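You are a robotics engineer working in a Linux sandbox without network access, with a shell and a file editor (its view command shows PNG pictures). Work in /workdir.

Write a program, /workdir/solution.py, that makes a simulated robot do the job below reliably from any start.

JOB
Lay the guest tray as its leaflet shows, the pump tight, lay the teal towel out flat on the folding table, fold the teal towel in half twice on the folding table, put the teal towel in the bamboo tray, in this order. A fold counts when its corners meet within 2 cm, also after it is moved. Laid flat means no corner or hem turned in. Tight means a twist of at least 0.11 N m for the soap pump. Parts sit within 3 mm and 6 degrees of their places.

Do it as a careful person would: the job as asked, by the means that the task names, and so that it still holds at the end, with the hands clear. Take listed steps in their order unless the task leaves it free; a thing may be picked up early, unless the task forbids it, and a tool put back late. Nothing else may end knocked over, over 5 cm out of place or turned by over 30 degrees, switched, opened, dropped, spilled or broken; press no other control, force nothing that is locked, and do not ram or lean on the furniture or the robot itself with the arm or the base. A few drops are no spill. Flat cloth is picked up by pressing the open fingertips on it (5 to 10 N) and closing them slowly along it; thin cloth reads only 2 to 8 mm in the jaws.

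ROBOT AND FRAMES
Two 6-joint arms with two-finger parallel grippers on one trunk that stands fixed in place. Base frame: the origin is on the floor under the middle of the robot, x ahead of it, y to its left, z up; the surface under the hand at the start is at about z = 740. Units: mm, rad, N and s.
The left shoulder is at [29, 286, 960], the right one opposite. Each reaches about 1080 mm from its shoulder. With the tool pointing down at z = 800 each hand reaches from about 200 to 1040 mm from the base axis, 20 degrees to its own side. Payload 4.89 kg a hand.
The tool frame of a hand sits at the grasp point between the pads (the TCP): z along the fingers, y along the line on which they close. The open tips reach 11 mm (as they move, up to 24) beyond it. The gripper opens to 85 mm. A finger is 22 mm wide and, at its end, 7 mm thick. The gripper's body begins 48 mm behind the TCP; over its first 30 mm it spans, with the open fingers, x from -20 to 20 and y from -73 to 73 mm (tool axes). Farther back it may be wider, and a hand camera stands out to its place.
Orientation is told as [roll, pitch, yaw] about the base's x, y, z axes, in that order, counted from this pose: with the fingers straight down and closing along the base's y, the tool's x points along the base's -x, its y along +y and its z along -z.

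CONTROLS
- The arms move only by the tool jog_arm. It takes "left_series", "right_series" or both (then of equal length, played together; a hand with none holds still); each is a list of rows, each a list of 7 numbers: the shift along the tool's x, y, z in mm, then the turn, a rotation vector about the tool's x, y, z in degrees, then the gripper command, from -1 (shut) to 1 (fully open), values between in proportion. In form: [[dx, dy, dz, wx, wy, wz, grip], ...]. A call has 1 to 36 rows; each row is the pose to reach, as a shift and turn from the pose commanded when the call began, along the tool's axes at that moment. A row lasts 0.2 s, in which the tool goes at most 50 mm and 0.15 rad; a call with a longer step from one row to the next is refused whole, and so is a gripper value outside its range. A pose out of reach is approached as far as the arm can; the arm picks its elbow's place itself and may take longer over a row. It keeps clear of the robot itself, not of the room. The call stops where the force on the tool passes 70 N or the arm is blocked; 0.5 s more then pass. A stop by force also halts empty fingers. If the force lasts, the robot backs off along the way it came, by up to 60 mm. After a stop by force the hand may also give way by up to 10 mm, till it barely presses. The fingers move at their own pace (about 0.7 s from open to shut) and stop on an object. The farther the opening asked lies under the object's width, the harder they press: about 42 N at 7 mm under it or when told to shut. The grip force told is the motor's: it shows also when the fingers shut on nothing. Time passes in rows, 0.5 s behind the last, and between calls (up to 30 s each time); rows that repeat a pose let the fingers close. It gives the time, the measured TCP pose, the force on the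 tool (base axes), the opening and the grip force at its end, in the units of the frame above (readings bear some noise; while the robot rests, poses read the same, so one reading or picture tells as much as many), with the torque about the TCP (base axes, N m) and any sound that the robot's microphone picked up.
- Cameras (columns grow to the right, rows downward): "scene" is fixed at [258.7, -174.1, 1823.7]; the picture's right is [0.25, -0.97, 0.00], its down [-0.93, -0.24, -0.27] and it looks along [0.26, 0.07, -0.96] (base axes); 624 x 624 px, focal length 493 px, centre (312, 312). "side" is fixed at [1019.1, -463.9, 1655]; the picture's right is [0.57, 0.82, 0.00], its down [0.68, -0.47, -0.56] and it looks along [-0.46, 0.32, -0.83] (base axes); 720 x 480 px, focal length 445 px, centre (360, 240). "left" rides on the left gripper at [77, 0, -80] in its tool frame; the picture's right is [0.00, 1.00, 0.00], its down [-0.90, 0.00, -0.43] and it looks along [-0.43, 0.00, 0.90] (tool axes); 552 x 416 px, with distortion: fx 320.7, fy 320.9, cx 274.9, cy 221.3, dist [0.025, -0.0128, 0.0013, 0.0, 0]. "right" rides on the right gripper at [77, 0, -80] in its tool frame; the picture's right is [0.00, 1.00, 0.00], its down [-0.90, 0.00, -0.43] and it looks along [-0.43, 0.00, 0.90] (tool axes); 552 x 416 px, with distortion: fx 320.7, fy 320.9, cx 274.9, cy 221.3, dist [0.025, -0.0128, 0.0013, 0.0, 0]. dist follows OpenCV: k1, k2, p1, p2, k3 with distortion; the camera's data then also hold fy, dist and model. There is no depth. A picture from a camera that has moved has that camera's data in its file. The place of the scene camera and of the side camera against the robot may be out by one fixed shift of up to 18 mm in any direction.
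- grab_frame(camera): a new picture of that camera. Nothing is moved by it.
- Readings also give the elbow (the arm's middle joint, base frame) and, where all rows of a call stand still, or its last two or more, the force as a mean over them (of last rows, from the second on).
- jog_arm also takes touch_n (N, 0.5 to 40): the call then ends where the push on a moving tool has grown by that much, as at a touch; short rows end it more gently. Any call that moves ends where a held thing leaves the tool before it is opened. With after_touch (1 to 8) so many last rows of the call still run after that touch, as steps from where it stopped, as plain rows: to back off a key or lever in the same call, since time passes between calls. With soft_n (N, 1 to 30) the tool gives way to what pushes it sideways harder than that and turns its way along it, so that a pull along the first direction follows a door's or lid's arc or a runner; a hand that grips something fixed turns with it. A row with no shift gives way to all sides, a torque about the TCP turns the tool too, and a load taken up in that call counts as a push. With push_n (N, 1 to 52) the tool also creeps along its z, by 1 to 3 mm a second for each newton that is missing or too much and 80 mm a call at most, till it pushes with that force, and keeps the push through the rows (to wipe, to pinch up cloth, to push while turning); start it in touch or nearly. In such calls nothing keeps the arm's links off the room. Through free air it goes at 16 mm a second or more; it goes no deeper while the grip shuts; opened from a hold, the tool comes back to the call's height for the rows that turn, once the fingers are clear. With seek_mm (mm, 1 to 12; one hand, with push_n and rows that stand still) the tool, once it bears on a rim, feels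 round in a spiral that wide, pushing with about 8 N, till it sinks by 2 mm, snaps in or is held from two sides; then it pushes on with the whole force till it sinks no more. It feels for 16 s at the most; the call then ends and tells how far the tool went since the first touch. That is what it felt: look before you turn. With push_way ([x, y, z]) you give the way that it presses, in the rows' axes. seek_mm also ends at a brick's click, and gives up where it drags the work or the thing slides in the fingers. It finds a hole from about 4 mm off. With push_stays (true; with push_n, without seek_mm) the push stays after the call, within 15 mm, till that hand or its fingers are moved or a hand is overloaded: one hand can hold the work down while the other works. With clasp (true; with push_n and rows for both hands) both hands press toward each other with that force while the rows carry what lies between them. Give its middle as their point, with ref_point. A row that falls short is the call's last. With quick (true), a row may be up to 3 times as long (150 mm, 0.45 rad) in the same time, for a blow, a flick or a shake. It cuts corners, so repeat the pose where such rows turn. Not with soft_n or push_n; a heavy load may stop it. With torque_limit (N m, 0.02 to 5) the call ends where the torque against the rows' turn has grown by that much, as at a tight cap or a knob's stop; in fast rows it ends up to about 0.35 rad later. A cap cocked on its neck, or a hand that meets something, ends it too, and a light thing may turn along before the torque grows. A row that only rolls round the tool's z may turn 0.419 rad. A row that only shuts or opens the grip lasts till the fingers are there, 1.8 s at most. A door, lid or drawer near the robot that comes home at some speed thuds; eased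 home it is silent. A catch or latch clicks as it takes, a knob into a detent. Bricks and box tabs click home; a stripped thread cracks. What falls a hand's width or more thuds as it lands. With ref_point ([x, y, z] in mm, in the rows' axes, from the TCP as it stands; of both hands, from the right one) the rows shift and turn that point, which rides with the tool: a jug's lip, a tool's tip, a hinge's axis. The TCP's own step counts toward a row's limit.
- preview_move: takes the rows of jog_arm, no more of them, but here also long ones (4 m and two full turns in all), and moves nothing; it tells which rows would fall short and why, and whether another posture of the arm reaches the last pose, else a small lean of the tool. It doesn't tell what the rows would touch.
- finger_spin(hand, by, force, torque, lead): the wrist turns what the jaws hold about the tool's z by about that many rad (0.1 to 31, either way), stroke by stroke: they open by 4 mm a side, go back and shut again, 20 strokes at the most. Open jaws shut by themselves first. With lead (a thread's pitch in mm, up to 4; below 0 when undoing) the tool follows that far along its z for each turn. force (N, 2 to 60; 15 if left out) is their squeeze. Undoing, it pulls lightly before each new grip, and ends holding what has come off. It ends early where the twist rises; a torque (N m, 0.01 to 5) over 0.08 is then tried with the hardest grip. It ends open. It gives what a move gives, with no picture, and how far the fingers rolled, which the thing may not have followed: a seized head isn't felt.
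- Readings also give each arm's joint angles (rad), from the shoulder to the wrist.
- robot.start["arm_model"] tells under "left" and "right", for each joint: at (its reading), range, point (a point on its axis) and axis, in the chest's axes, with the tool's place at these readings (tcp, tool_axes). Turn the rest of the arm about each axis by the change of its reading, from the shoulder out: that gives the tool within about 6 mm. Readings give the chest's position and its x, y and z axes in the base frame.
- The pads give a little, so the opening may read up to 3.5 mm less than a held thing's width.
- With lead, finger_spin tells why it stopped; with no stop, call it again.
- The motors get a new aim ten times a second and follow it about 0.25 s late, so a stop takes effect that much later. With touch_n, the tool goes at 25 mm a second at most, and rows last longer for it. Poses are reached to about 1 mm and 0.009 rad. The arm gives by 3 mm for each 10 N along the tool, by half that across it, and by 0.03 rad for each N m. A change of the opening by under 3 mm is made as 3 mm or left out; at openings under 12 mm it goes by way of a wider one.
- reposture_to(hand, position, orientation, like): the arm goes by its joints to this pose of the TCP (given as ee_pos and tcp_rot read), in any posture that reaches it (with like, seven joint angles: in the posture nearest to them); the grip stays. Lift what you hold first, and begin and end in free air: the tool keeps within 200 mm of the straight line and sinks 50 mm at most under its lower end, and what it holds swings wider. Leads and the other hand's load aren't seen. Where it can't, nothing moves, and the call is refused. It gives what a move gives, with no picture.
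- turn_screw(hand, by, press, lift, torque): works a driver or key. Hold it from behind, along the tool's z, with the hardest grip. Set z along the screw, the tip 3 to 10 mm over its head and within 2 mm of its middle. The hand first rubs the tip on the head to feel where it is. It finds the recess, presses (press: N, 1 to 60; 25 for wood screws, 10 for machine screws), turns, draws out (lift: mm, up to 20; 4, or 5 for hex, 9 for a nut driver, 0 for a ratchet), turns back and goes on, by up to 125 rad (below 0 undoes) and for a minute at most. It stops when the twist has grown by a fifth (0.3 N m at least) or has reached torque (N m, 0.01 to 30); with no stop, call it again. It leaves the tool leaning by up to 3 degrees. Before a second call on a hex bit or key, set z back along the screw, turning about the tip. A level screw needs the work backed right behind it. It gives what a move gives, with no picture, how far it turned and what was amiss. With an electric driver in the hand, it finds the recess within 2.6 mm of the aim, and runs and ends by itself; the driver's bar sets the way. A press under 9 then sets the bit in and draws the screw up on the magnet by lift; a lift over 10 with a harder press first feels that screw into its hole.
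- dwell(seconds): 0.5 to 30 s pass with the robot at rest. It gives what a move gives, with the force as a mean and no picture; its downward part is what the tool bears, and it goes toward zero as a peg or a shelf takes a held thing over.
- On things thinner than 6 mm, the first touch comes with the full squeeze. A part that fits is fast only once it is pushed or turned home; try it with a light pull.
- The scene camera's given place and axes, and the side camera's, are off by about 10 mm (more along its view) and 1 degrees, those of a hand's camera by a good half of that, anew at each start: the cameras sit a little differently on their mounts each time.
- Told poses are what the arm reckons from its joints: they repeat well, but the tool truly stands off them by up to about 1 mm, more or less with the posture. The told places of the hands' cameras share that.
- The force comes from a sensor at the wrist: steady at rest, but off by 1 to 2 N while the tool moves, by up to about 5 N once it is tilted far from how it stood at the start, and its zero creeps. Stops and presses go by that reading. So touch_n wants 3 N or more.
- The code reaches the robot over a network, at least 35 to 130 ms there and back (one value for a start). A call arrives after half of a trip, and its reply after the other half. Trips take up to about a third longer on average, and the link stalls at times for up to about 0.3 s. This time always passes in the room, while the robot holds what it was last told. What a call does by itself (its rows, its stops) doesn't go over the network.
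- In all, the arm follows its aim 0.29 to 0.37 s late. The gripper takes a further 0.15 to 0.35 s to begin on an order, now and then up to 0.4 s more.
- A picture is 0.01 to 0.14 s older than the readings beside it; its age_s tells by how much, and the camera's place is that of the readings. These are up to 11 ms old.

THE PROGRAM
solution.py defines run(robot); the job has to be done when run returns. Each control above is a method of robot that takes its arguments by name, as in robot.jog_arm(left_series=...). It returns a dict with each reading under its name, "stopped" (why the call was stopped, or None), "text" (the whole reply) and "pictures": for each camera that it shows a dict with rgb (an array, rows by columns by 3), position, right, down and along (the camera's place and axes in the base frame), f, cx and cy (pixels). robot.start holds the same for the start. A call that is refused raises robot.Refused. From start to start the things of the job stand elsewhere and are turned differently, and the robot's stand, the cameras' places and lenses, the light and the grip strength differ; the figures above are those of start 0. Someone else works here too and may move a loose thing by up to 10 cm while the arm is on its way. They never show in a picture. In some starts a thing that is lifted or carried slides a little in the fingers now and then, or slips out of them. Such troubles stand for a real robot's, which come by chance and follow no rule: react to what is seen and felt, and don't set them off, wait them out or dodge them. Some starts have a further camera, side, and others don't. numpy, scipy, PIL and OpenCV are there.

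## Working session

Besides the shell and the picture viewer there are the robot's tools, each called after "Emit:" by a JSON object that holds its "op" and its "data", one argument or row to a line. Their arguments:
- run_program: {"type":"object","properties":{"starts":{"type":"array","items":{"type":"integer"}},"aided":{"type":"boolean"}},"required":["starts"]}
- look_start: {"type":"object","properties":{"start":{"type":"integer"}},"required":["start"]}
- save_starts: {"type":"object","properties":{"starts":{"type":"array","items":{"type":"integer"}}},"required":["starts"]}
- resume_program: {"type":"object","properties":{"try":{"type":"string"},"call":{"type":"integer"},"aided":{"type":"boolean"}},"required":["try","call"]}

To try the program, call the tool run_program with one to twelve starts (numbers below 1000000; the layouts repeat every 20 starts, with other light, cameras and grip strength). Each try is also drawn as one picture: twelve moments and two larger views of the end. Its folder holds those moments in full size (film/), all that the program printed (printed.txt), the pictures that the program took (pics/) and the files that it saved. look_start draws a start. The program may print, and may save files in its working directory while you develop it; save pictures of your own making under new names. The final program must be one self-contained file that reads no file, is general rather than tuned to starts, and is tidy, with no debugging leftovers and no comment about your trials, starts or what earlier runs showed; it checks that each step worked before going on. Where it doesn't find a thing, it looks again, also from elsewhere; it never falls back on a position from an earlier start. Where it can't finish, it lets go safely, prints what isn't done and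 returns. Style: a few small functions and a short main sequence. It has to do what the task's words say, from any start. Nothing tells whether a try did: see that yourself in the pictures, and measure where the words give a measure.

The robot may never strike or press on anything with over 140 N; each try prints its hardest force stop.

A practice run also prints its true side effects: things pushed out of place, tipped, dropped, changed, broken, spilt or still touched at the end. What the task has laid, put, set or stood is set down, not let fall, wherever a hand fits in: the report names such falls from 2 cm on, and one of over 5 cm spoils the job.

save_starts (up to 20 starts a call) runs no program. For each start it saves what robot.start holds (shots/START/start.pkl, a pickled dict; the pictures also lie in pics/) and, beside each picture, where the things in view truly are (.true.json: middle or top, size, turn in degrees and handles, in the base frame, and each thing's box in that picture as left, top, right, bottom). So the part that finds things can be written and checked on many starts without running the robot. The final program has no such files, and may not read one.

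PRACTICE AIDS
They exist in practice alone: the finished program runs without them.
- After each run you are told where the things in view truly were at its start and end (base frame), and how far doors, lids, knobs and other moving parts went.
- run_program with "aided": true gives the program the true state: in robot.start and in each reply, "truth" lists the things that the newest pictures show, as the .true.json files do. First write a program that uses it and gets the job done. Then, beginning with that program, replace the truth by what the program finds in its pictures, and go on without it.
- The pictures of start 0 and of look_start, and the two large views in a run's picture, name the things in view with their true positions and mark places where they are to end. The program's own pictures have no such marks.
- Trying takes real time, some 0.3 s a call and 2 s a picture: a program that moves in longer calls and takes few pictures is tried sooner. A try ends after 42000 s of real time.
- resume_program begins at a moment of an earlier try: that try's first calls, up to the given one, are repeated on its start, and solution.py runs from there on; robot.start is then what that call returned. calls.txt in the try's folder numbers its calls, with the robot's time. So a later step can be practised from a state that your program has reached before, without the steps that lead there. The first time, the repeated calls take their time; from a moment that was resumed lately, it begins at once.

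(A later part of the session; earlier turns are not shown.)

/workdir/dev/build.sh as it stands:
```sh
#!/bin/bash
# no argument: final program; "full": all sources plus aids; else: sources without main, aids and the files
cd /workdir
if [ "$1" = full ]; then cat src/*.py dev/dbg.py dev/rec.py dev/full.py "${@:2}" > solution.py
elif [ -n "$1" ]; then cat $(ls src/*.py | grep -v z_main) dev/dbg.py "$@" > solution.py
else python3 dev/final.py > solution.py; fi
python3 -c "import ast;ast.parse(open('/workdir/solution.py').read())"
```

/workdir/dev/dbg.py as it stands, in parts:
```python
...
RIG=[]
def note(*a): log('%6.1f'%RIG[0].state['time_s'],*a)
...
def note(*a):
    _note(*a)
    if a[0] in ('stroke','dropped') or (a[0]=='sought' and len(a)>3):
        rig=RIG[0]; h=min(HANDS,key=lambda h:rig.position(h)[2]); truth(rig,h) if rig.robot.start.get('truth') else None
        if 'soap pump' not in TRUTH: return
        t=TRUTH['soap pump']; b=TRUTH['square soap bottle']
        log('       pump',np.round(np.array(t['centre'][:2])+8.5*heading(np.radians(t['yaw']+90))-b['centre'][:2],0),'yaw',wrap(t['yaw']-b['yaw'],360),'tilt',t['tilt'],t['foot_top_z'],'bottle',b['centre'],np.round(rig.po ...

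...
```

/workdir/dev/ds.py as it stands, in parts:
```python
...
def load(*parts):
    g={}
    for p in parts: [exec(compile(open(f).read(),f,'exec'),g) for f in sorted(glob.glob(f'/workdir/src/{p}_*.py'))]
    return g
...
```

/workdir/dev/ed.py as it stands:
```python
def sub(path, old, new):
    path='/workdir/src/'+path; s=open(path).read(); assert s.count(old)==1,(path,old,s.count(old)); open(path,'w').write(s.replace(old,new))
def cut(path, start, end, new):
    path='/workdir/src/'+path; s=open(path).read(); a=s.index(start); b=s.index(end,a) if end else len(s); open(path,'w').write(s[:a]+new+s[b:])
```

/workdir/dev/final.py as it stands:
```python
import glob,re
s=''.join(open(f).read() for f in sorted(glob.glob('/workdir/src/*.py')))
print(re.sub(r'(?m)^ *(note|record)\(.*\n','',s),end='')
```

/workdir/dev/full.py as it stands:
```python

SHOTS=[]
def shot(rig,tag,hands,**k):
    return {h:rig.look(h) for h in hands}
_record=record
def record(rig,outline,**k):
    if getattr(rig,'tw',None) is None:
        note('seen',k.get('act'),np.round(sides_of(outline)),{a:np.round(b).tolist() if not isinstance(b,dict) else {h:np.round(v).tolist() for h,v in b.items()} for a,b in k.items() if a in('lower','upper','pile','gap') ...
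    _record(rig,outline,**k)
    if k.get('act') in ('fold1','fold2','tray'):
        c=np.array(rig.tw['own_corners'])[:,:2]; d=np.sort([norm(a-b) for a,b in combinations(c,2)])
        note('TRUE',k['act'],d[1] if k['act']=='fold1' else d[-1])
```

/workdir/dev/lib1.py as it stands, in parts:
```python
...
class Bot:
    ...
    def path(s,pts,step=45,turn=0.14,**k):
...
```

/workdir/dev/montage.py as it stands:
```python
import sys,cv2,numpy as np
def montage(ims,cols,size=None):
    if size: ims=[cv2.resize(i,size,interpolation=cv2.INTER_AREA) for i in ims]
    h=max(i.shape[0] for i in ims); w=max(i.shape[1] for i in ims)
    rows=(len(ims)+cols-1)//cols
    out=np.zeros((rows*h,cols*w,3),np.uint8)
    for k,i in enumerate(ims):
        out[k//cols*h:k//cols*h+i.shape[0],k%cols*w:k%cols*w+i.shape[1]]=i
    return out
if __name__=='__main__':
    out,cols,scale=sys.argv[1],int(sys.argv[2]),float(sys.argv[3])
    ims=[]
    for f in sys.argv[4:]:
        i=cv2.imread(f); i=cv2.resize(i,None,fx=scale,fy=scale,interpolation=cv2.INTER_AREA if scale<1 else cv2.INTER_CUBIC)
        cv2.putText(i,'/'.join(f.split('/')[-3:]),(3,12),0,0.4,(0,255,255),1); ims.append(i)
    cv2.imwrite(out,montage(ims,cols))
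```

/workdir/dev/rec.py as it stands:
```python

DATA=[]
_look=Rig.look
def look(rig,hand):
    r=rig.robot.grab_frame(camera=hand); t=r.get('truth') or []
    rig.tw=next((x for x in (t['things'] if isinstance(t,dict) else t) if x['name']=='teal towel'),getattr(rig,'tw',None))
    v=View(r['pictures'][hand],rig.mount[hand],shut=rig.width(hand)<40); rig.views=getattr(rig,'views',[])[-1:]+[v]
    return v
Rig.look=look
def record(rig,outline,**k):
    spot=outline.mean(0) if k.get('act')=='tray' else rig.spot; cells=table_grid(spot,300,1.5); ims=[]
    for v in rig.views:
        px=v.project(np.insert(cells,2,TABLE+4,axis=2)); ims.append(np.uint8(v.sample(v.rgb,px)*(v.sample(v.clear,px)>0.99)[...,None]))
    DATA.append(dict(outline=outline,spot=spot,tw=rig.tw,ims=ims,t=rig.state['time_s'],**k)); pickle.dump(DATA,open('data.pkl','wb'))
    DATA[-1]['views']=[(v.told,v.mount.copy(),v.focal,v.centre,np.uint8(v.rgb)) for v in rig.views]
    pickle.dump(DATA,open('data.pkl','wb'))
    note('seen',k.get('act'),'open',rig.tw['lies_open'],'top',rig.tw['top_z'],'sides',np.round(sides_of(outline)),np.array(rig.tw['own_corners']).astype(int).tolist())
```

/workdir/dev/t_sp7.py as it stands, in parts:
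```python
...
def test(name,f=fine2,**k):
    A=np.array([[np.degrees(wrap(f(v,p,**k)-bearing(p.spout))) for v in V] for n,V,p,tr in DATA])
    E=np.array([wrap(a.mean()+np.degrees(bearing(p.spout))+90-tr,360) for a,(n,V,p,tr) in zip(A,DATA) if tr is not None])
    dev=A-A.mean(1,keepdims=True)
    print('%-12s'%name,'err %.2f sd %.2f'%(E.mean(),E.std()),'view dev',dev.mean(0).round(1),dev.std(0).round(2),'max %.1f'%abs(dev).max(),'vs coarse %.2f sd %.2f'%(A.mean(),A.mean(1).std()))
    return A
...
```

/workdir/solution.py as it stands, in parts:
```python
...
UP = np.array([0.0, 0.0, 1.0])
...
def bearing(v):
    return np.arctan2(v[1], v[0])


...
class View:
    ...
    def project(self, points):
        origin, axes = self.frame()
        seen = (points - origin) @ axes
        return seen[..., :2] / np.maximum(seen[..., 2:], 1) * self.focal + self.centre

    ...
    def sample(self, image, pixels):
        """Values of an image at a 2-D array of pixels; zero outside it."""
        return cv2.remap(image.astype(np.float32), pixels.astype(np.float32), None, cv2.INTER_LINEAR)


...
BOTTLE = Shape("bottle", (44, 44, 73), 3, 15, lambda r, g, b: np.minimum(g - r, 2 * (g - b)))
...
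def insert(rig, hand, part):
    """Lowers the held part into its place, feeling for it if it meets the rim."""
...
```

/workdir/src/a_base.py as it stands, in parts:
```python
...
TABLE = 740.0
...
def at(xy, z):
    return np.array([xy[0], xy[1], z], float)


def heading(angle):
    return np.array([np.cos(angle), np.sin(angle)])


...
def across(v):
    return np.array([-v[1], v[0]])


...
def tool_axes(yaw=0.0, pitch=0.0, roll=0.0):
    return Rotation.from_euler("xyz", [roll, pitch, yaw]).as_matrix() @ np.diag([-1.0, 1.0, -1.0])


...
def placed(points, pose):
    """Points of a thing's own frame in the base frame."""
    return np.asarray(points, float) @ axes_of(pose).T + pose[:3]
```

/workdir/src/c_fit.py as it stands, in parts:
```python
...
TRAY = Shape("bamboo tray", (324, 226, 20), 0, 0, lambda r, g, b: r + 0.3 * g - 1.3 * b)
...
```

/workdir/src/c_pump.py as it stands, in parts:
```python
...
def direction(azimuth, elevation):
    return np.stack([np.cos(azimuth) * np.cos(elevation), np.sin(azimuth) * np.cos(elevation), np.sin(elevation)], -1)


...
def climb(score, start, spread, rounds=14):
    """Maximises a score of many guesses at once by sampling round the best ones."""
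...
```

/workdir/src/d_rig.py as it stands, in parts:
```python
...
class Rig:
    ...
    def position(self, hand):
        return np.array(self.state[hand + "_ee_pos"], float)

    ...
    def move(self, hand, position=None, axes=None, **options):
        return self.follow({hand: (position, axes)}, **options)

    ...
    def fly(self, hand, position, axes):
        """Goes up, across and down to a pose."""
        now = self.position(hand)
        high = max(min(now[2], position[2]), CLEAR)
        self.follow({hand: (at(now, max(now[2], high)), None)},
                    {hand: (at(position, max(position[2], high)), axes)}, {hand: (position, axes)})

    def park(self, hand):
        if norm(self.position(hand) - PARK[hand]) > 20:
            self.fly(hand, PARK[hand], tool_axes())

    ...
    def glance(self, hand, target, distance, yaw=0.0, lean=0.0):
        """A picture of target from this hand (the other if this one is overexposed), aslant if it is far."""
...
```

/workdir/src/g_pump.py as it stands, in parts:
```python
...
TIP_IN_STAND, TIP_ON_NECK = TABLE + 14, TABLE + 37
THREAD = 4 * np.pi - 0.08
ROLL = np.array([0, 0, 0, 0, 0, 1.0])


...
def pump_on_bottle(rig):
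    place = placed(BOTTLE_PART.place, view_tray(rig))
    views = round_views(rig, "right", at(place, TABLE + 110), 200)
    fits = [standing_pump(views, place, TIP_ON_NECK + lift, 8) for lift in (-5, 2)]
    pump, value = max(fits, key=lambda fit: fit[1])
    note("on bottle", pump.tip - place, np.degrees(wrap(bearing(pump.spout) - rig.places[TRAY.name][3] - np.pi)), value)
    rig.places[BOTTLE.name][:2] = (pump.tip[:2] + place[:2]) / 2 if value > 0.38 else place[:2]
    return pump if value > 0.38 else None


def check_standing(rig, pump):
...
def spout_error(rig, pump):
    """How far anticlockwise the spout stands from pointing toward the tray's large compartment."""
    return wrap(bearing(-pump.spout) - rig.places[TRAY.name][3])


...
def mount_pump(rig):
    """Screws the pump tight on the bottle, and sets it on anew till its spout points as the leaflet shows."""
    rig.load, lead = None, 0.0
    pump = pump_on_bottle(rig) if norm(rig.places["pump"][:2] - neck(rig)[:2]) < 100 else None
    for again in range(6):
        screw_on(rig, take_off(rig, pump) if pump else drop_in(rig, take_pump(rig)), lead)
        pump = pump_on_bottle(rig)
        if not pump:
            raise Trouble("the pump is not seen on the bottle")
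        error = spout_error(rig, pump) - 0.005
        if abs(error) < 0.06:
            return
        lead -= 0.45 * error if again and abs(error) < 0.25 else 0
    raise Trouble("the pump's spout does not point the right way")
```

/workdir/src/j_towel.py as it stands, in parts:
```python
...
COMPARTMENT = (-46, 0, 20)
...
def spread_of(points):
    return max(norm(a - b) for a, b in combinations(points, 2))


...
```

```bash
cd /workdir/dev; cp ../solution.py /workdir/dev/solution_046.py; cat > /tmp/p1.py <<'EOF'
from ed import *
sub('g_pump.py','''    rig.places[BOTTLE.name][:2] = (pump.tip[:2] + place[:2]) / 2 if value > 0.38 else place[:2]
    return pump if value > 0.38 else None
''','''    rig.places[BOTTLE.name][:2] = (pump.tip[:2] + place[:2]) / 2 if value > 0.38 else place[:2]
    if value > 0.38:
        return pump._replace(spout=direction(np.median([spout_bearing(view, pump) for view in views]), 0))
''')
sub('g_pump.py','''        error = spout_error(rig, pump) - 0.005
''','''        error = spout_error(rig, pump) + BOTTLE_PLAY
        note("spout", np.degrees(spout_error(rig, pump)))
''')
sub('g_pump.py','''THREAD = 4 * np.pi - 0.08
''','''THREAD = 4 * np.pi - 0.08
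BOTTLE_PLAY = 0.03  # how far tightening turns the bottle in its pocket
''')
open('/workdir/src/c_pump.py','a').write('''

def spout_bearing(view, pump):
    """The mounted pump's exact bearing, from its dark head and the end of its spout, which is bluer than wood."""
    _, green, blue = np.log(cv2.GaussianBlur(view.rgb, (0, 0), 0.6) + 8).transpose(2, 0, 1)
    rim, out = direction(np.arange(24) * np.pi / 12, np.zeros(24)), np.arange(20, 31)[:, None]

    def fall(level, points, outward):
        inner, outer = (view.sample(level, view.project(points + sign * outward)) for sign in (-1, 1))
        return np.tanh(inner - outer).mean(1)

    def score(guesses):
        head = np.insert(guesses[:, None, :2], 2, pump.tip[2] + 94, axis=2)
        way = direction(guesses[:, 2:], np.zeros((len(guesses), 1)))
        spout, sides = head + out * way + (1.5 - 0.3 * out) * UP, (np.cross(way, UP), np.cross(UP, way))
        return (2 * fall(-2 * green, head + 7.7 * rim, rim)
                + sum(fall(4 * (blue - green), spout + 2.8 * side, side) for side in sides))

    return climb(score, [*pump.tip[:2], bearing(pump.spout)], (1, 1, 0.06), 6)[0][2]
''')
EOF
PYTHONPATH=. python3 /tmp/p1.py; cat > t_sp10.py <<'EOF'
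from t_sp7 import *
import ds
g=ds.load('a','b','c')
test('src',g['spout_bearing'])
print(g['direction'](np.median([0.1,0.2]),0))
EOF
python3 t_sp10.py
```

```text
src          err -0.88 sd 0.59 view dev [-0.  -0.1  0.2] [0.19 0.2  0.19] max 0.6 vs coarse -2.11 sd 1.75
[0.99 0.15 0.  ]
```

```bash
cd /workdir; cat src/i_cloth.py src/j_towel.py
```

```text
# ---------------------------------------------------------------- handling cloth

Grip = namedtuple("Grip", "tip point yaw level")


def shifted(poses, way):
    return {hand: (position + way, axes) for hand, (position, axes) in poses.items()}


def raised(rig, hands, z):
    return {hand: (at(rig.position(hand), z), None) for hand in hands}


def set_jaws(rig, hands, opening, wait=0, **options):
    """Opens or shuts these hands together, after standing still for wait rows."""
    rows = {hand + "_series": [[0] * 6 + [width / 42.5 - 1] for width in [rig.opening[hand]] * wait + [opening] * 2]
            for hand in hands}
    rig.opening.update({hand: opening for hand in hands})
    rig.jog(**rows, **options)


def pinch(rig, poses, opening):
    """Presses the open fingertips on the cloth under these poses, shuts them and lifts a little."""
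    if len(poses) == 1:
        rig.park(OTHER[next(iter(poses))])
    rig.opening.update({hand: opening for hand in poses})
    rig.follow(*({hand: (at(position, z), axes) for hand, (position, axes) in poses.items()}
                 for z in (CLEAR + 30, TABLE + 75)))
    for hand, (position, axes) in poses.items():
        if norm(rig.position(hand) - at(position, TABLE + 75)) > 12:
            raise Trouble("the arm does not get there")
        rig.move(hand, at(position, TABLE + 5), axes, touch_n=4)
    set_jaws(rig, poses, 0, wait=2, push_n=7)
    note("pinched", [(rig.position(hand)[2], rig.width(hand)) for hand in poses])
    if min(rig.width(hand) for hand in poses) < 1.5:
        raise Trouble("the fingers did not get the cloth")


def release(rig, hands, opening):
    set_jaws(rig, hands, opening, wait=2)
    rig.follow({hand: (at(rig.position(hand), max(rig.position(hand)[2], CLEAR)), None) for hand in hands}, pace=20)


def lay(rig, poses, way, hang):
    """Draws the cloth, which hangs down by hang, along way onto the table, till the hands are at poses; lets go."""
    run = next((run for run in range(hang + 25, 0, -10) if all(
        spare_reach(hand, position + at(-way * run, hang + 40)) > 5 for hand, (position, _) in poses.items())), 0)
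    rig.follow(shifted(poses, at(-way * run, hang + 40)), pace=30)
    rig.follow(shifted(poses, at(-way * (run - 15), hang + 5)), shifted(poses, at(-way * 15, 10)), poses, pace=20)
    release(rig, poses, 55)


def hand_fits(rig, point, yaw):
    """Whether the fingers find free table at point, and the hand keeps clear of the bottle and its pump."""
    axes = tool_axes(yaw)[:2, :2].T
    fingers, hull = np.array(list(product((-13, 13), (-32, 32)))), np.array([[0, 0], [85, 0], [0, 50], [0, -50]])
    return room_at(rig, point + fingers @ axes) > 4 and norm(point + hull @ axes - neck(rig)[:2], axis=1).min() > 62


def tip_grip(rig, hand, tip, angle):
    """Where and at what yaw the hand pinches a tip, and its yaw beside the other hand; None if it does not fit."""
    point = tip.point - 15 * tip.way
    for slant, level in product((0, 0.7, -0.7), -SIDE[hand] * np.array([1, -1]) * np.pi / 2):
        yaw = wrap(bearing(tip.way) + np.pi / 2 + slant, np.pi, level + angle)
        reached = abs(yaw - swing(hand, point)) < 2.8 and spare_reach(hand, at(point, CLEAR)) > 30
        if reached and hand_fits(rig, point, yaw):
            return Grip(tip, point, yaw, level)


def pair_grips(rig, pair):
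    """Both hands' grips on a pair of tips, or None."""
    left, right = sorted(pair, key=lambda tip: -tip.point[1])
    angle = bearing(left.point - right.point) - np.pi / 2
    grips = {"left": tip_grip(rig, "left", left, angle), "right": tip_grip(rig, "right", right, angle)}
    return grips if all(grips.values()) and norm(left.point - right.point) > 215 else None


def pair_worth(grips):
    """How much the two tips look like neighbouring corners."""
    pair = [grips[hand].tip for hand in HANDS]
    line = pair[0].point - pair[1].point
    slants = np.arccos([np.clip(sign * unit(line) @ tip.way, -1, 1) for sign, tip in zip((1, -1), pair)])
    return -abs(norm(line) - 295) / 30 - abs(slants - np.pi / 4).sum() - sum(abs(tip.angle - 1.6) for tip in pair)


def stretch(rig):
    """Parts the hands till the cloth between them is taut; gives their distance."""
    way = unit(rig.position("left") - rig.position("right"))
    middle = (rig.position("left") + rig.position("right")) / 2
    rig.follow({hand: (middle + SIDE[hand] * 190 * way, None) for hand in HANDS}, touch_n=4)
    return norm(rig.position("left") - rig.position("right"))


def spread(rig, grips):
    """Lifts the towel by two tips, stretches it between them and lays it on the work spot."""
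    pinch(rig, {hand: (grip.point, tool_axes(grip.yaw)) for hand, grip in grips.items()}, 45)
    rig.follow(raised(rig, HANDS, TABLE + 380), pace=25)
    rig.follow({hand: (at(rig.spot + [0, SIDE[hand] * 105], TABLE + 380), tool_axes(grips[hand].level))
                for hand in HANDS}, pace=30)
    gap = stretch(rig) - 4
    note("stretched", gap, [rig.width(hand) for hand in HANDS])
    slant, hang, ahead = (0.8, 210, 0) if gap > 310 else (0, 280, 124)
    outward = sum(grip.tip.way for grip in grips.values())
    way = heading(slant) * np.sign(across(grips["right"].point - grips["left"].point) @ outward)
    ends = pair_poses(rig.spot + ahead * way, TABLE + 30, min(gap, 365), slant)
    lay(rig, {hand: (ends[hand][0], tool_axes(grips[hand].level + slant)) for hand in HANDS}, way, hang)


def draw_out(rig, hand):
    """Lifts the towel that this hand holds and draws it out aslant over the work spot."""
    way = heading(-SIDE[hand] * 0.75 * np.pi)
    rig.follow(raised(rig, [hand], TABLE + 450), pace=25)
    lay(rig, {hand: (at(rig.spot + 140 * way, TABLE + 40), tool_axes(-SIDE[hand] * np.pi / 4))}, way, 360)


def shake_out(rig, point):
    pinch(rig, {nearer_hand(point): (point, tool_axes())}, 45)
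    draw_out(rig, nearer_hand(point))


def loose_end(rig, outline):
    """A point of the towel where the hand fits, as near to a tip as may be."""
    middle = outline.mean(0)
    ends = [tip.point for tip in sorted(tips(outline), key=lambda tip: tip.angle)] + list(outline[::15])
    points = [middle + share * (end - middle) for share in (0.85, 0.6) for end in ends]
    return next((point for point in points if hand_fits(rig, point, 0)), middle)


def put_down_towel(rig):
    """Lays the towel on the work spot if a hand still holds it, and opens both hands."""
    hand = max(HANDS, key=lambda each: rig.width(each) * (rig.opening[each] == 0))
    release(rig, [OTHER[hand]], 55)
    if rig.opening[hand] == 0 and rig.width(hand) > 1.5:
        rig.park(OTHER[hand])
        draw_out(rig, hand)
    else:
        release(rig, [hand], 55)


# ---------------------------------------------------------------- flattening, folding and laying in the towel

COMPARTMENT = (-46, 0, 20)
SHEAR = 11.0
UNROLL = {"left": 14.0, "right": 28.0, "both layers": 17.0}


def sides_of(outline):
    ends = corners(outline)
    return norm(np.roll(ends, -1, 0) - ends, axis=1)


def spread_of(points):
    return max(norm(a - b) for a, b in combinations(points, 2))


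def is_flat(rig, outline):
    """Whether the towel lies open, squarely and on nothing but the table, with room for a finger on its right."""
    ends = corners(outline)
    sharp = sum(tip.angle < 2.08 and norm(ends - tip.point, axis=1).min() < 8 for tip in tips(outline))
    skew = abs(norm(ends[0] - ends[2]) - norm(ends[1] - ends[3]))
    inner = 0.96 * outline + 0.04 * outline.mean(0) + [10, 0]
    beside = ends[0] + np.outer([0.18, 0.28], ends[1] - ends[0]) - [0, 16]
    note("flat?", sharp, sides_of(outline), area(outline) / SHEET ** 2, skew, square_of(outline)[2], room_at(rig, inner), room_at(rig, beside))
    return (sharp == 4 and sides_of(outline).min() > 0.94 * SHEET and area(outline) > 0.96 * SHEET ** 2 and skew < 25
            and abs(square_of(outline)[2]) < 0.2 and room_at(rig, np.r_[inner, beside]) > 2)


def flatten(rig):
    """Lifts and lays the towel, each time by the tips most like two corners, till it lies flat."""
    for lift in range(14):
        outline = see_towel(rig)
        if is_flat(rig, outline):
            return outline
        choices = list(filter(None, (pair_grips(rig, pair) for pair in combinations(tips(outline), 2))))
        if choices and (lift % 5 < 4 or area(outline) > 0.7 * SHEET ** 2):
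            record(rig, outline, pair=[tuple(g.tip) for g in max(choices, key=pair_worth).values()], act=2)
            spread(rig, max(choices, key=pair_worth))
        else:
            record(rig, outline, act=1)
            shake_out(rig, loose_end(rig, outline))
    raise Trouble("the towel does not come to lie flat")


def edge_poses(points, way, ahead, z, roll):
    """The hands at points moved along way, closing along way, their fingertips trailing by roll."""
    axes = turn(roll * at(across(way), 0)) @ tool_axes(bearing(way) - np.pi / 2 + np.pi * (len(points) > 1))
    return {hand: (at(point + ahead * way, TABLE + z), axes) for hand, point in points.items()}


def lift_edge(rig, grips, way, roll, opening):
    """Scoops up an edge at grips and carries it most of the way over; gives the hands' pictures from there."""
    pinch(rig, edge_poses(grips, way, 0, 0, roll), opening)
    arc = ((10, 70), (60, 110), (120, 130), (185, 100))
    rig.follow(*(edge_poses(grips, way, ahead, z, 0) for ahead, z in arc), pace=15)
    return {hand: rig.look(hand) for hand in grips}


def land_edge(rig, goals, way, z):
    """Lets go of the held edge low over goals, from where it unrolls along way."""
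    rig.follow(edge_poses(goals, way, -20, z + 25, 0.2), edge_poses(goals, way, 0, z, 0.3), pace=15)
    release(rig, goals, 75)


def fold_toward(rig, outline):
    """Brings the far hem onto the near one; gives the lower and the upper corners on both sides.

    The upper layer is sheared to the left by half of what it gains as the inner layer of the next fold.
    """
    near_right, far_right, far_left, near_left = corners(outline)
    far, near = {"left": far_left, "right": far_right}, {"left": near_left, "right": near_right}
    way = -heading(square_of(outline)[2])
    grips = {hand: far[hand] + 13 * way + SIDE[hand] * 20 * across(way) for hand in HANDS}
    views = lift_edge(rig, grips, way, -0.06, 45)
    ways = {hand: np.array([way, -SIDE[hand] * across(way)]) for hand in HANDS}
    lower = {hand: top_corner(views[hand], near[hand] - 15 * way, ways[hand], 6, 50)[0] for hand in HANDS}
    left = unit(lower["left"] - lower["right"])
    middle, way = (lower["left"] + lower["right"]) / 2, across(left)
    half = (norm(far_left - far_right) + norm(lower["left"] - lower["right"])) / 4 - 20
    goals = {hand: middle + (SHEAR + SIDE[hand] * half) * left - (13 + UNROLL[hand]) * way for hand in HANDS}
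    land_edge(rig, goals, way, 50)
    rig.opening = {hand: 85.0 for hand in HANDS}
    rig.follow(pair_poses(middle - 20 * way, TABLE + 130, 155, bearing(-way)))
    return lower, {hand: top_corner(rig.look(hand), lower[hand], ways[hand], 13)[0] for hand in HANDS}


def fold_across(rig, lower, upper):
    """Brings the right end onto the left one; gives the four corners from the bottom up."""
    start, end = ((lower[side] + upper[side]) / 2 for side in ("right", "left"))
    way = unit(end - start)
    ways = np.array([across(way), way])
    grip = start - 69 * across(way) + (19 + (lower["right"] - start) @ way) * way
    view = lift_edge(rig, {"right": grip}, way, -0.17, 55)["right"]
    moved = top_corner(view, upper["left"] - 30 * way, ways, 13, 50)[0] - upper["left"]
    end = end + moved
    land_edge(rig, {"right": grip + end - start - (2 * (grip - start) @ way + UNROLL["both layers"]) * way}, way, 53)
    rig.opening["right"] = 85
    rig.move("right", *view_pose(at(end - 25 * way - 25 * across(way), TABLE + 15), 230, bearing(way) - np.pi / 2, 0.2))
    top = top_corner(rig.look("right"), end, ways, 25)[0]
    third = top + (upper["right"] - lower["right"]) @ ways.T * [1, -1] @ ways + 21 * way
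    return np.array([lower["left"] + moved, upper["left"] + moved, third, top])


def lay_in(rig, outline):
    """Draws the folded towel by its spine over the tray's rim into the large compartment."""
    tray = view_tray(rig)
    near_right, far_right, far_left, near_left = corners(outline)
    way = across(unit(far_right - near_right))
    pinch(rig, edge_poses({"right": (near_right + far_right) / 2}, way, 16, 0, -0.17), 60)
    rig.follow(raised(rig, ["right"], TABLE + 80), pace=20)
    path = [(-46, 135, 78), (-46, -38, 72), (-46, -55, 45)]
    rig.follow(*({"right": (placed(point, tray), tool_axes(tray[3]))} for point in path), pace=20)
    release(rig, ["right"], 60)
    rig.places["towel"] = placed(COMPARTMENT, tray)[:2]


def in_compartment(points, tray):
    return (abs((points - placed(COMPARTMENT, tray)[:2]) @ turn(UP * tray[3])[:2, :2]) < (110, 107)).all(-1)


def check_in_tray(rig):
    """The top corner of the towel in the tray, and how far the other layers stand out beyond it."""
    tray = view_tray(rig)
    rig.free = np.maximum(rig.free, room(in_compartment(CELLS, tray)))
    view = rig.glance("right", placed(COMPARTMENT, tray), 330, tray[3], 0.1)
    cells = table_grid(placed(COMPARTMENT, tray), 200, 1.5)
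    patch = footprint([view], cells, 20)[0]
    if not (0.2 < patch.sum() * (1.5 / SHEET) ** 2 < 0.31 and in_compartment(cells[patch], tray).all()):
        raise Trouble("the folded towel does not lie in the large compartment")
    ways = np.array([-heading(tray[3]), across(heading(tray[3]))])
    corner = cells[patch][np.argmax(cells[patch] @ ways.sum(0))]
    top, pile = top_corner(rig.glance("right", placed([-85, 40, 20], tray), 250, tray[3], 0.2), corner, ways, 28)
    record(rig, border(patch, cells), act="tray", gap=(pile - top) @ ways.T)
    return top, norm(pile - top + 3 * ways.sum(0))


def demand_fold(rig, corner, miss, limit):
    """Opens the towel again by its near left corner if its corners miss each other by too much."""
    note("fold", miss, limit)
    if miss > limit:
        shake_out(rig, corner + [30, -30])
        raise Trouble("the towel's corners do not meet")


def fold_and_stow(rig, limits):
    """Flattens the towel, folds it twice and lays it in the tray, measuring the folds after each move."""
    limit = next(limits)
    choose_spot(rig)
    outline = flatten(rig)
    record(rig, outline, act="flat")
    lower, upper = fold_toward(rig, outline)
    record(rig, outline, act="fold1", lower=lower, upper=upper)
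    demand_fold(rig, upper["left"], max(norm(upper[side] - lower[side]) for side in HANDS), limit)
    pile = fold_across(rig, lower, upper)
    record(rig, outline, act="fold2", pile=pile)
    demand_fold(rig, pile[-1], spread_of(pile), limit + 1)
    rig.places["towel"] = pile[-1] + [70, -70]
    lay_in(rig, see_towel(rig, 14))
    demand_fold(rig, *check_in_tray(rig), limit)
```

```bash
cd /workdir; for d in runs/044_start*; do echo "== $d"; grep -E "seen (fold2|tray)" $d/log.txt | tail -2 | cut -c1-200; done
```

```text
== runs/044_start0
3372.7 seen fold2 open 0.27 top 778.0 sides [283.0, 283.0, 291.0, 301.0] [[404, 59, 757], [398, 52, 749], [398, 52, 743], [396, 46, 761]]
3424.3 seen tray open 0.26 top 779.0 sides [148.0, 144.0, 153.0, 141.0] [[462, -365, 761], [458, -371, 754], [457, -370, 748], [451, -371, 765]]
== runs/044_start1001
1404.1 seen fold2 open 0.27 top 777.0 sides [295.0, 294.0, 294.0, 302.0] [[481, 211, 753], [485, 210, 748], [476, 202, 743], [483, 203, 769]]
1455.7 seen tray open 0.25 top 783.0 sides [146.0, 138.0, 147.0, 147.0] [[531, -181, 759], [535, -182, 753], [528, -185, 749], [533, -187, 773]]
== runs/044_start1002
 588.0 seen fold2 open 0.26 top 777.0 sides [293.0, 301.0, 292.0, 292.0] [[396, 213, 754], [396, 210, 748], [394, 204, 743], [399, 202, 760]]
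 638.3 seen tray open 0.26 top 777.0 sides [142.0, 136.0, 150.0, 146.0] [[446, -162, 760], [444, -163, 754], [441, -163, 748], [446, -173, 765]]
== runs/044_start1003
2101.6 seen fold2 open 0.27 top 772.0 sides [283.0, 289.0, 293.0, 302.0] [[406, 63, 754], [404, 63, 748], [407, 59, 743], [411, 53, 761]]
2156.1 seen tray open 0.26 top 779.0 sides [138.0, 138.0, 147.0, 150.0] [[461, -445, 759], [460, -447, 753], [460, -451, 748], [461, -457, 766]]
== runs/044_start1005
 824.8 seen fold2 open 0.27 top 778.0 sides [299.0, 287.0, 289.0, 304.0] [[380, 122, 756], [373, 125, 751], [372, 117, 743], [381, 117, 763]]
 878.4 seen tray open 0.26 top 778.0 sides [144.0, 132.0, 155.0, 145.0] [[390, -370, 761], [381, -372, 756], [381, -376, 748], [394, -378, 768]]
== runs/044_start1011
 601.5 seen fold2 open 0.27 top 777.0 sides [301.0, 297.0, 300.0, 305.0] [[334, 56, 754], [327, 49, 751], [333, 47, 743], [335, 47, 761]]
 654.8 seen tray open 0.25 top 782.0 sides [142.0, 131.0, 152.0, 146.0] [[377, -383, 760], [370, -390, 758], [370, -381, 748], [378, -393, 767]]
== runs/044_start1013
 951.0 seen fold2 open 0.27 top 777.0 sides [291.0, 300.0, 293.0, 289.0] [[471, 135, 761], [472, 149, 755], [468, 145, 749], [468, 131, 744]]
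1002.4 seen tray open 0.26 top 777.0 sides [144.0, 141.0, 145.0, 151.0] [[520, -291, 765], [525, -276, 759], [520, -282, 755], [521, -285, 749]]
== runs/044_start1015
1534.5 seen fold2 open 0.27 top 780.0 sides [299.0, 299.0, 286.0, 288.0] [[393, 197, 770], [394, 210, 757], [393, 212, 751], [393, 201, 744]]
1586.9 seen tray open 0.26 top 780.0 sides [145.0, 139.0, 142.0, 147.0] [[435, -315, 771], [437, -299, 762], [437, -298, 756], [437, -303, 750]]
== runs/044_start14
1946.3 seen fold2 open 0.27 top 774.0 sides [293.0, 302.0, 289.0, 292.0] [[409, 182, 748], [411, 180, 754], [416, 170, 767], [414, 170, 743]]
1997.8 seen tray open 0.26 top 781.0 sides [138.0, 141.0, 149.0, 149.0] [[473, -274, 753], [474, -274, 759], [473, -285, 772], [477, -281, 748]]
== runs/044_start4
3408.9 seen fold2 open 0.27 top 781.0 sides [284.0, 291.0, 287.0, 286.0] [[370, 181, 743], [373, 185, 753], [369, 186, 759], [376, 176, 768]]
3460.1 seen tray open 0.26 top 781.0 sides [141.0, 136.0, 146.0, 146.0] [[436, -204, 748], [437, -204, 756], [435, -201, 762], [438, -213, 772]]
== runs/044_start6
1038.3 seen fold2 open 0.27 top 782.0 sides [299.0, 296.0, 296.0, 305.0] [[273, 199, 748], [270, 193, 743], [269, 191, 765], [272, 199, 759]]
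1089.6 seen tray open 0.26 top 779.0 sides [146.0, 145.0, 141.0, 148.0] [[325, -262, 754], [324, -263, 748], [322, -272, 768], [325, -260, 763]]
== runs/044_start9
 775.3 seen fold2 open 0.27 top 771.0 sides [302.0, 300.0, 298.0, 304.0] [[328, 195, 757], [329, 199, 748], [326, 190, 743], [331, 192, 765]]
 827.1 seen tray open 0.25 top 782.0 sides [140.0, 138.0, 147.0, 142.0] [[353, -293, 761], [354, -287, 754], [350, -285, 748], [358, -294, 770]]
```

```bash
cd /workdir/dev; cat > /tmp/v.py <<'EOF'
import glob,cv2,sys
sys.path.insert(0,'/workdir/dev')
from montage import montage
ims=[]
for s in (237,232,234,235,230,228):
    f=sorted(glob.glob(f'/workdir/runs/046_start{s}/pics/*_right.png'))[-1]
    im=cv2.imread(f)[0:330,80:500]; ims.append(im)
cv2.imwrite('/workdir/view/m.png',montage(ims,3))
EOF
python3 /tmp/v.py
```

```text
(no output)
```

View /workdir/view/m.png

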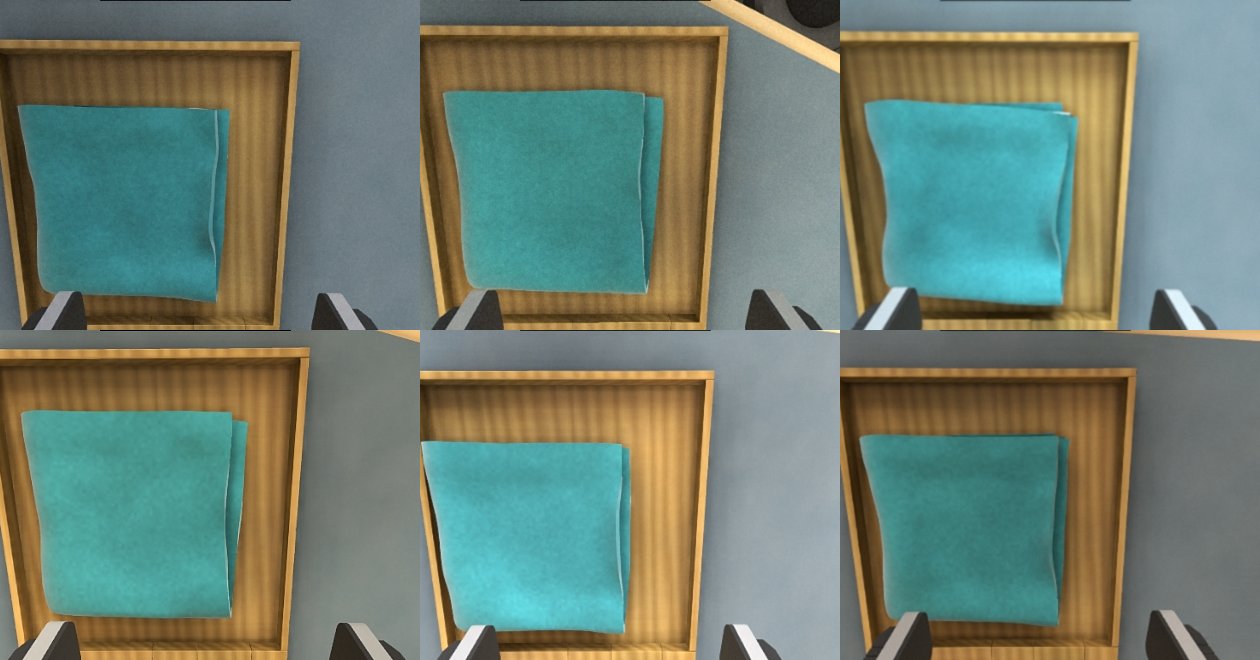

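```bash
cd /workdir/dev; cat > e13.py <<'EOF'

_check=check_in_tray
def check_in_tray(rig):
    r=_check(rig); rig.top=r[0]; return r
_run=run
def corners_now(rig,tag):
    rig.glance("right", placed(COMPARTMENT, rig.places[TRAY.name]), 330, rig.places[TRAY.name][3], 0.1)
    c=np.array(rig.tw['own_corners']); c=c[np.argsort(c[:,2])]
    note('PAT',tag,'xy %.1f xyz %.1f'%(spread_of(c[:,:2]),spread_of(c)),(c-c[0]).astype(int).tolist(),rig.tw['top_z'])
def run(robot):
    _run(robot); rig=RIG[0]
    if not hasattr(rig,'top'): return
    tray=rig.places[TRAY.name]; ways=np.array([-heading(tray[3]),across(heading(tray[3]))])
    corners_now(rig,'before')
    for tag,off,force in (('corner',(15,15),4),('hem',(70,15),5),('middle',(70,70),8),('bulge',(125,20),8),('spine',(20,125),8)):
        p=rig.top-np.array(off)@ways
        rig.opening['right']=0
        rig.fly('right',at(p,TABLE+75),tool_axes(tray[3]))
        rig.move('right',at(p,TABLE+30),touch_n=force); z=rig.position('right')[2]
        rig.move('right',at(p,TABLE+90),pace=15)
        corners_now(rig,'%s %.0f'%(tag,z-24))
    rig.park('right')
EOF
cd ..; dev/build.sh full dev/e13.py
```

```text
(no output)
```

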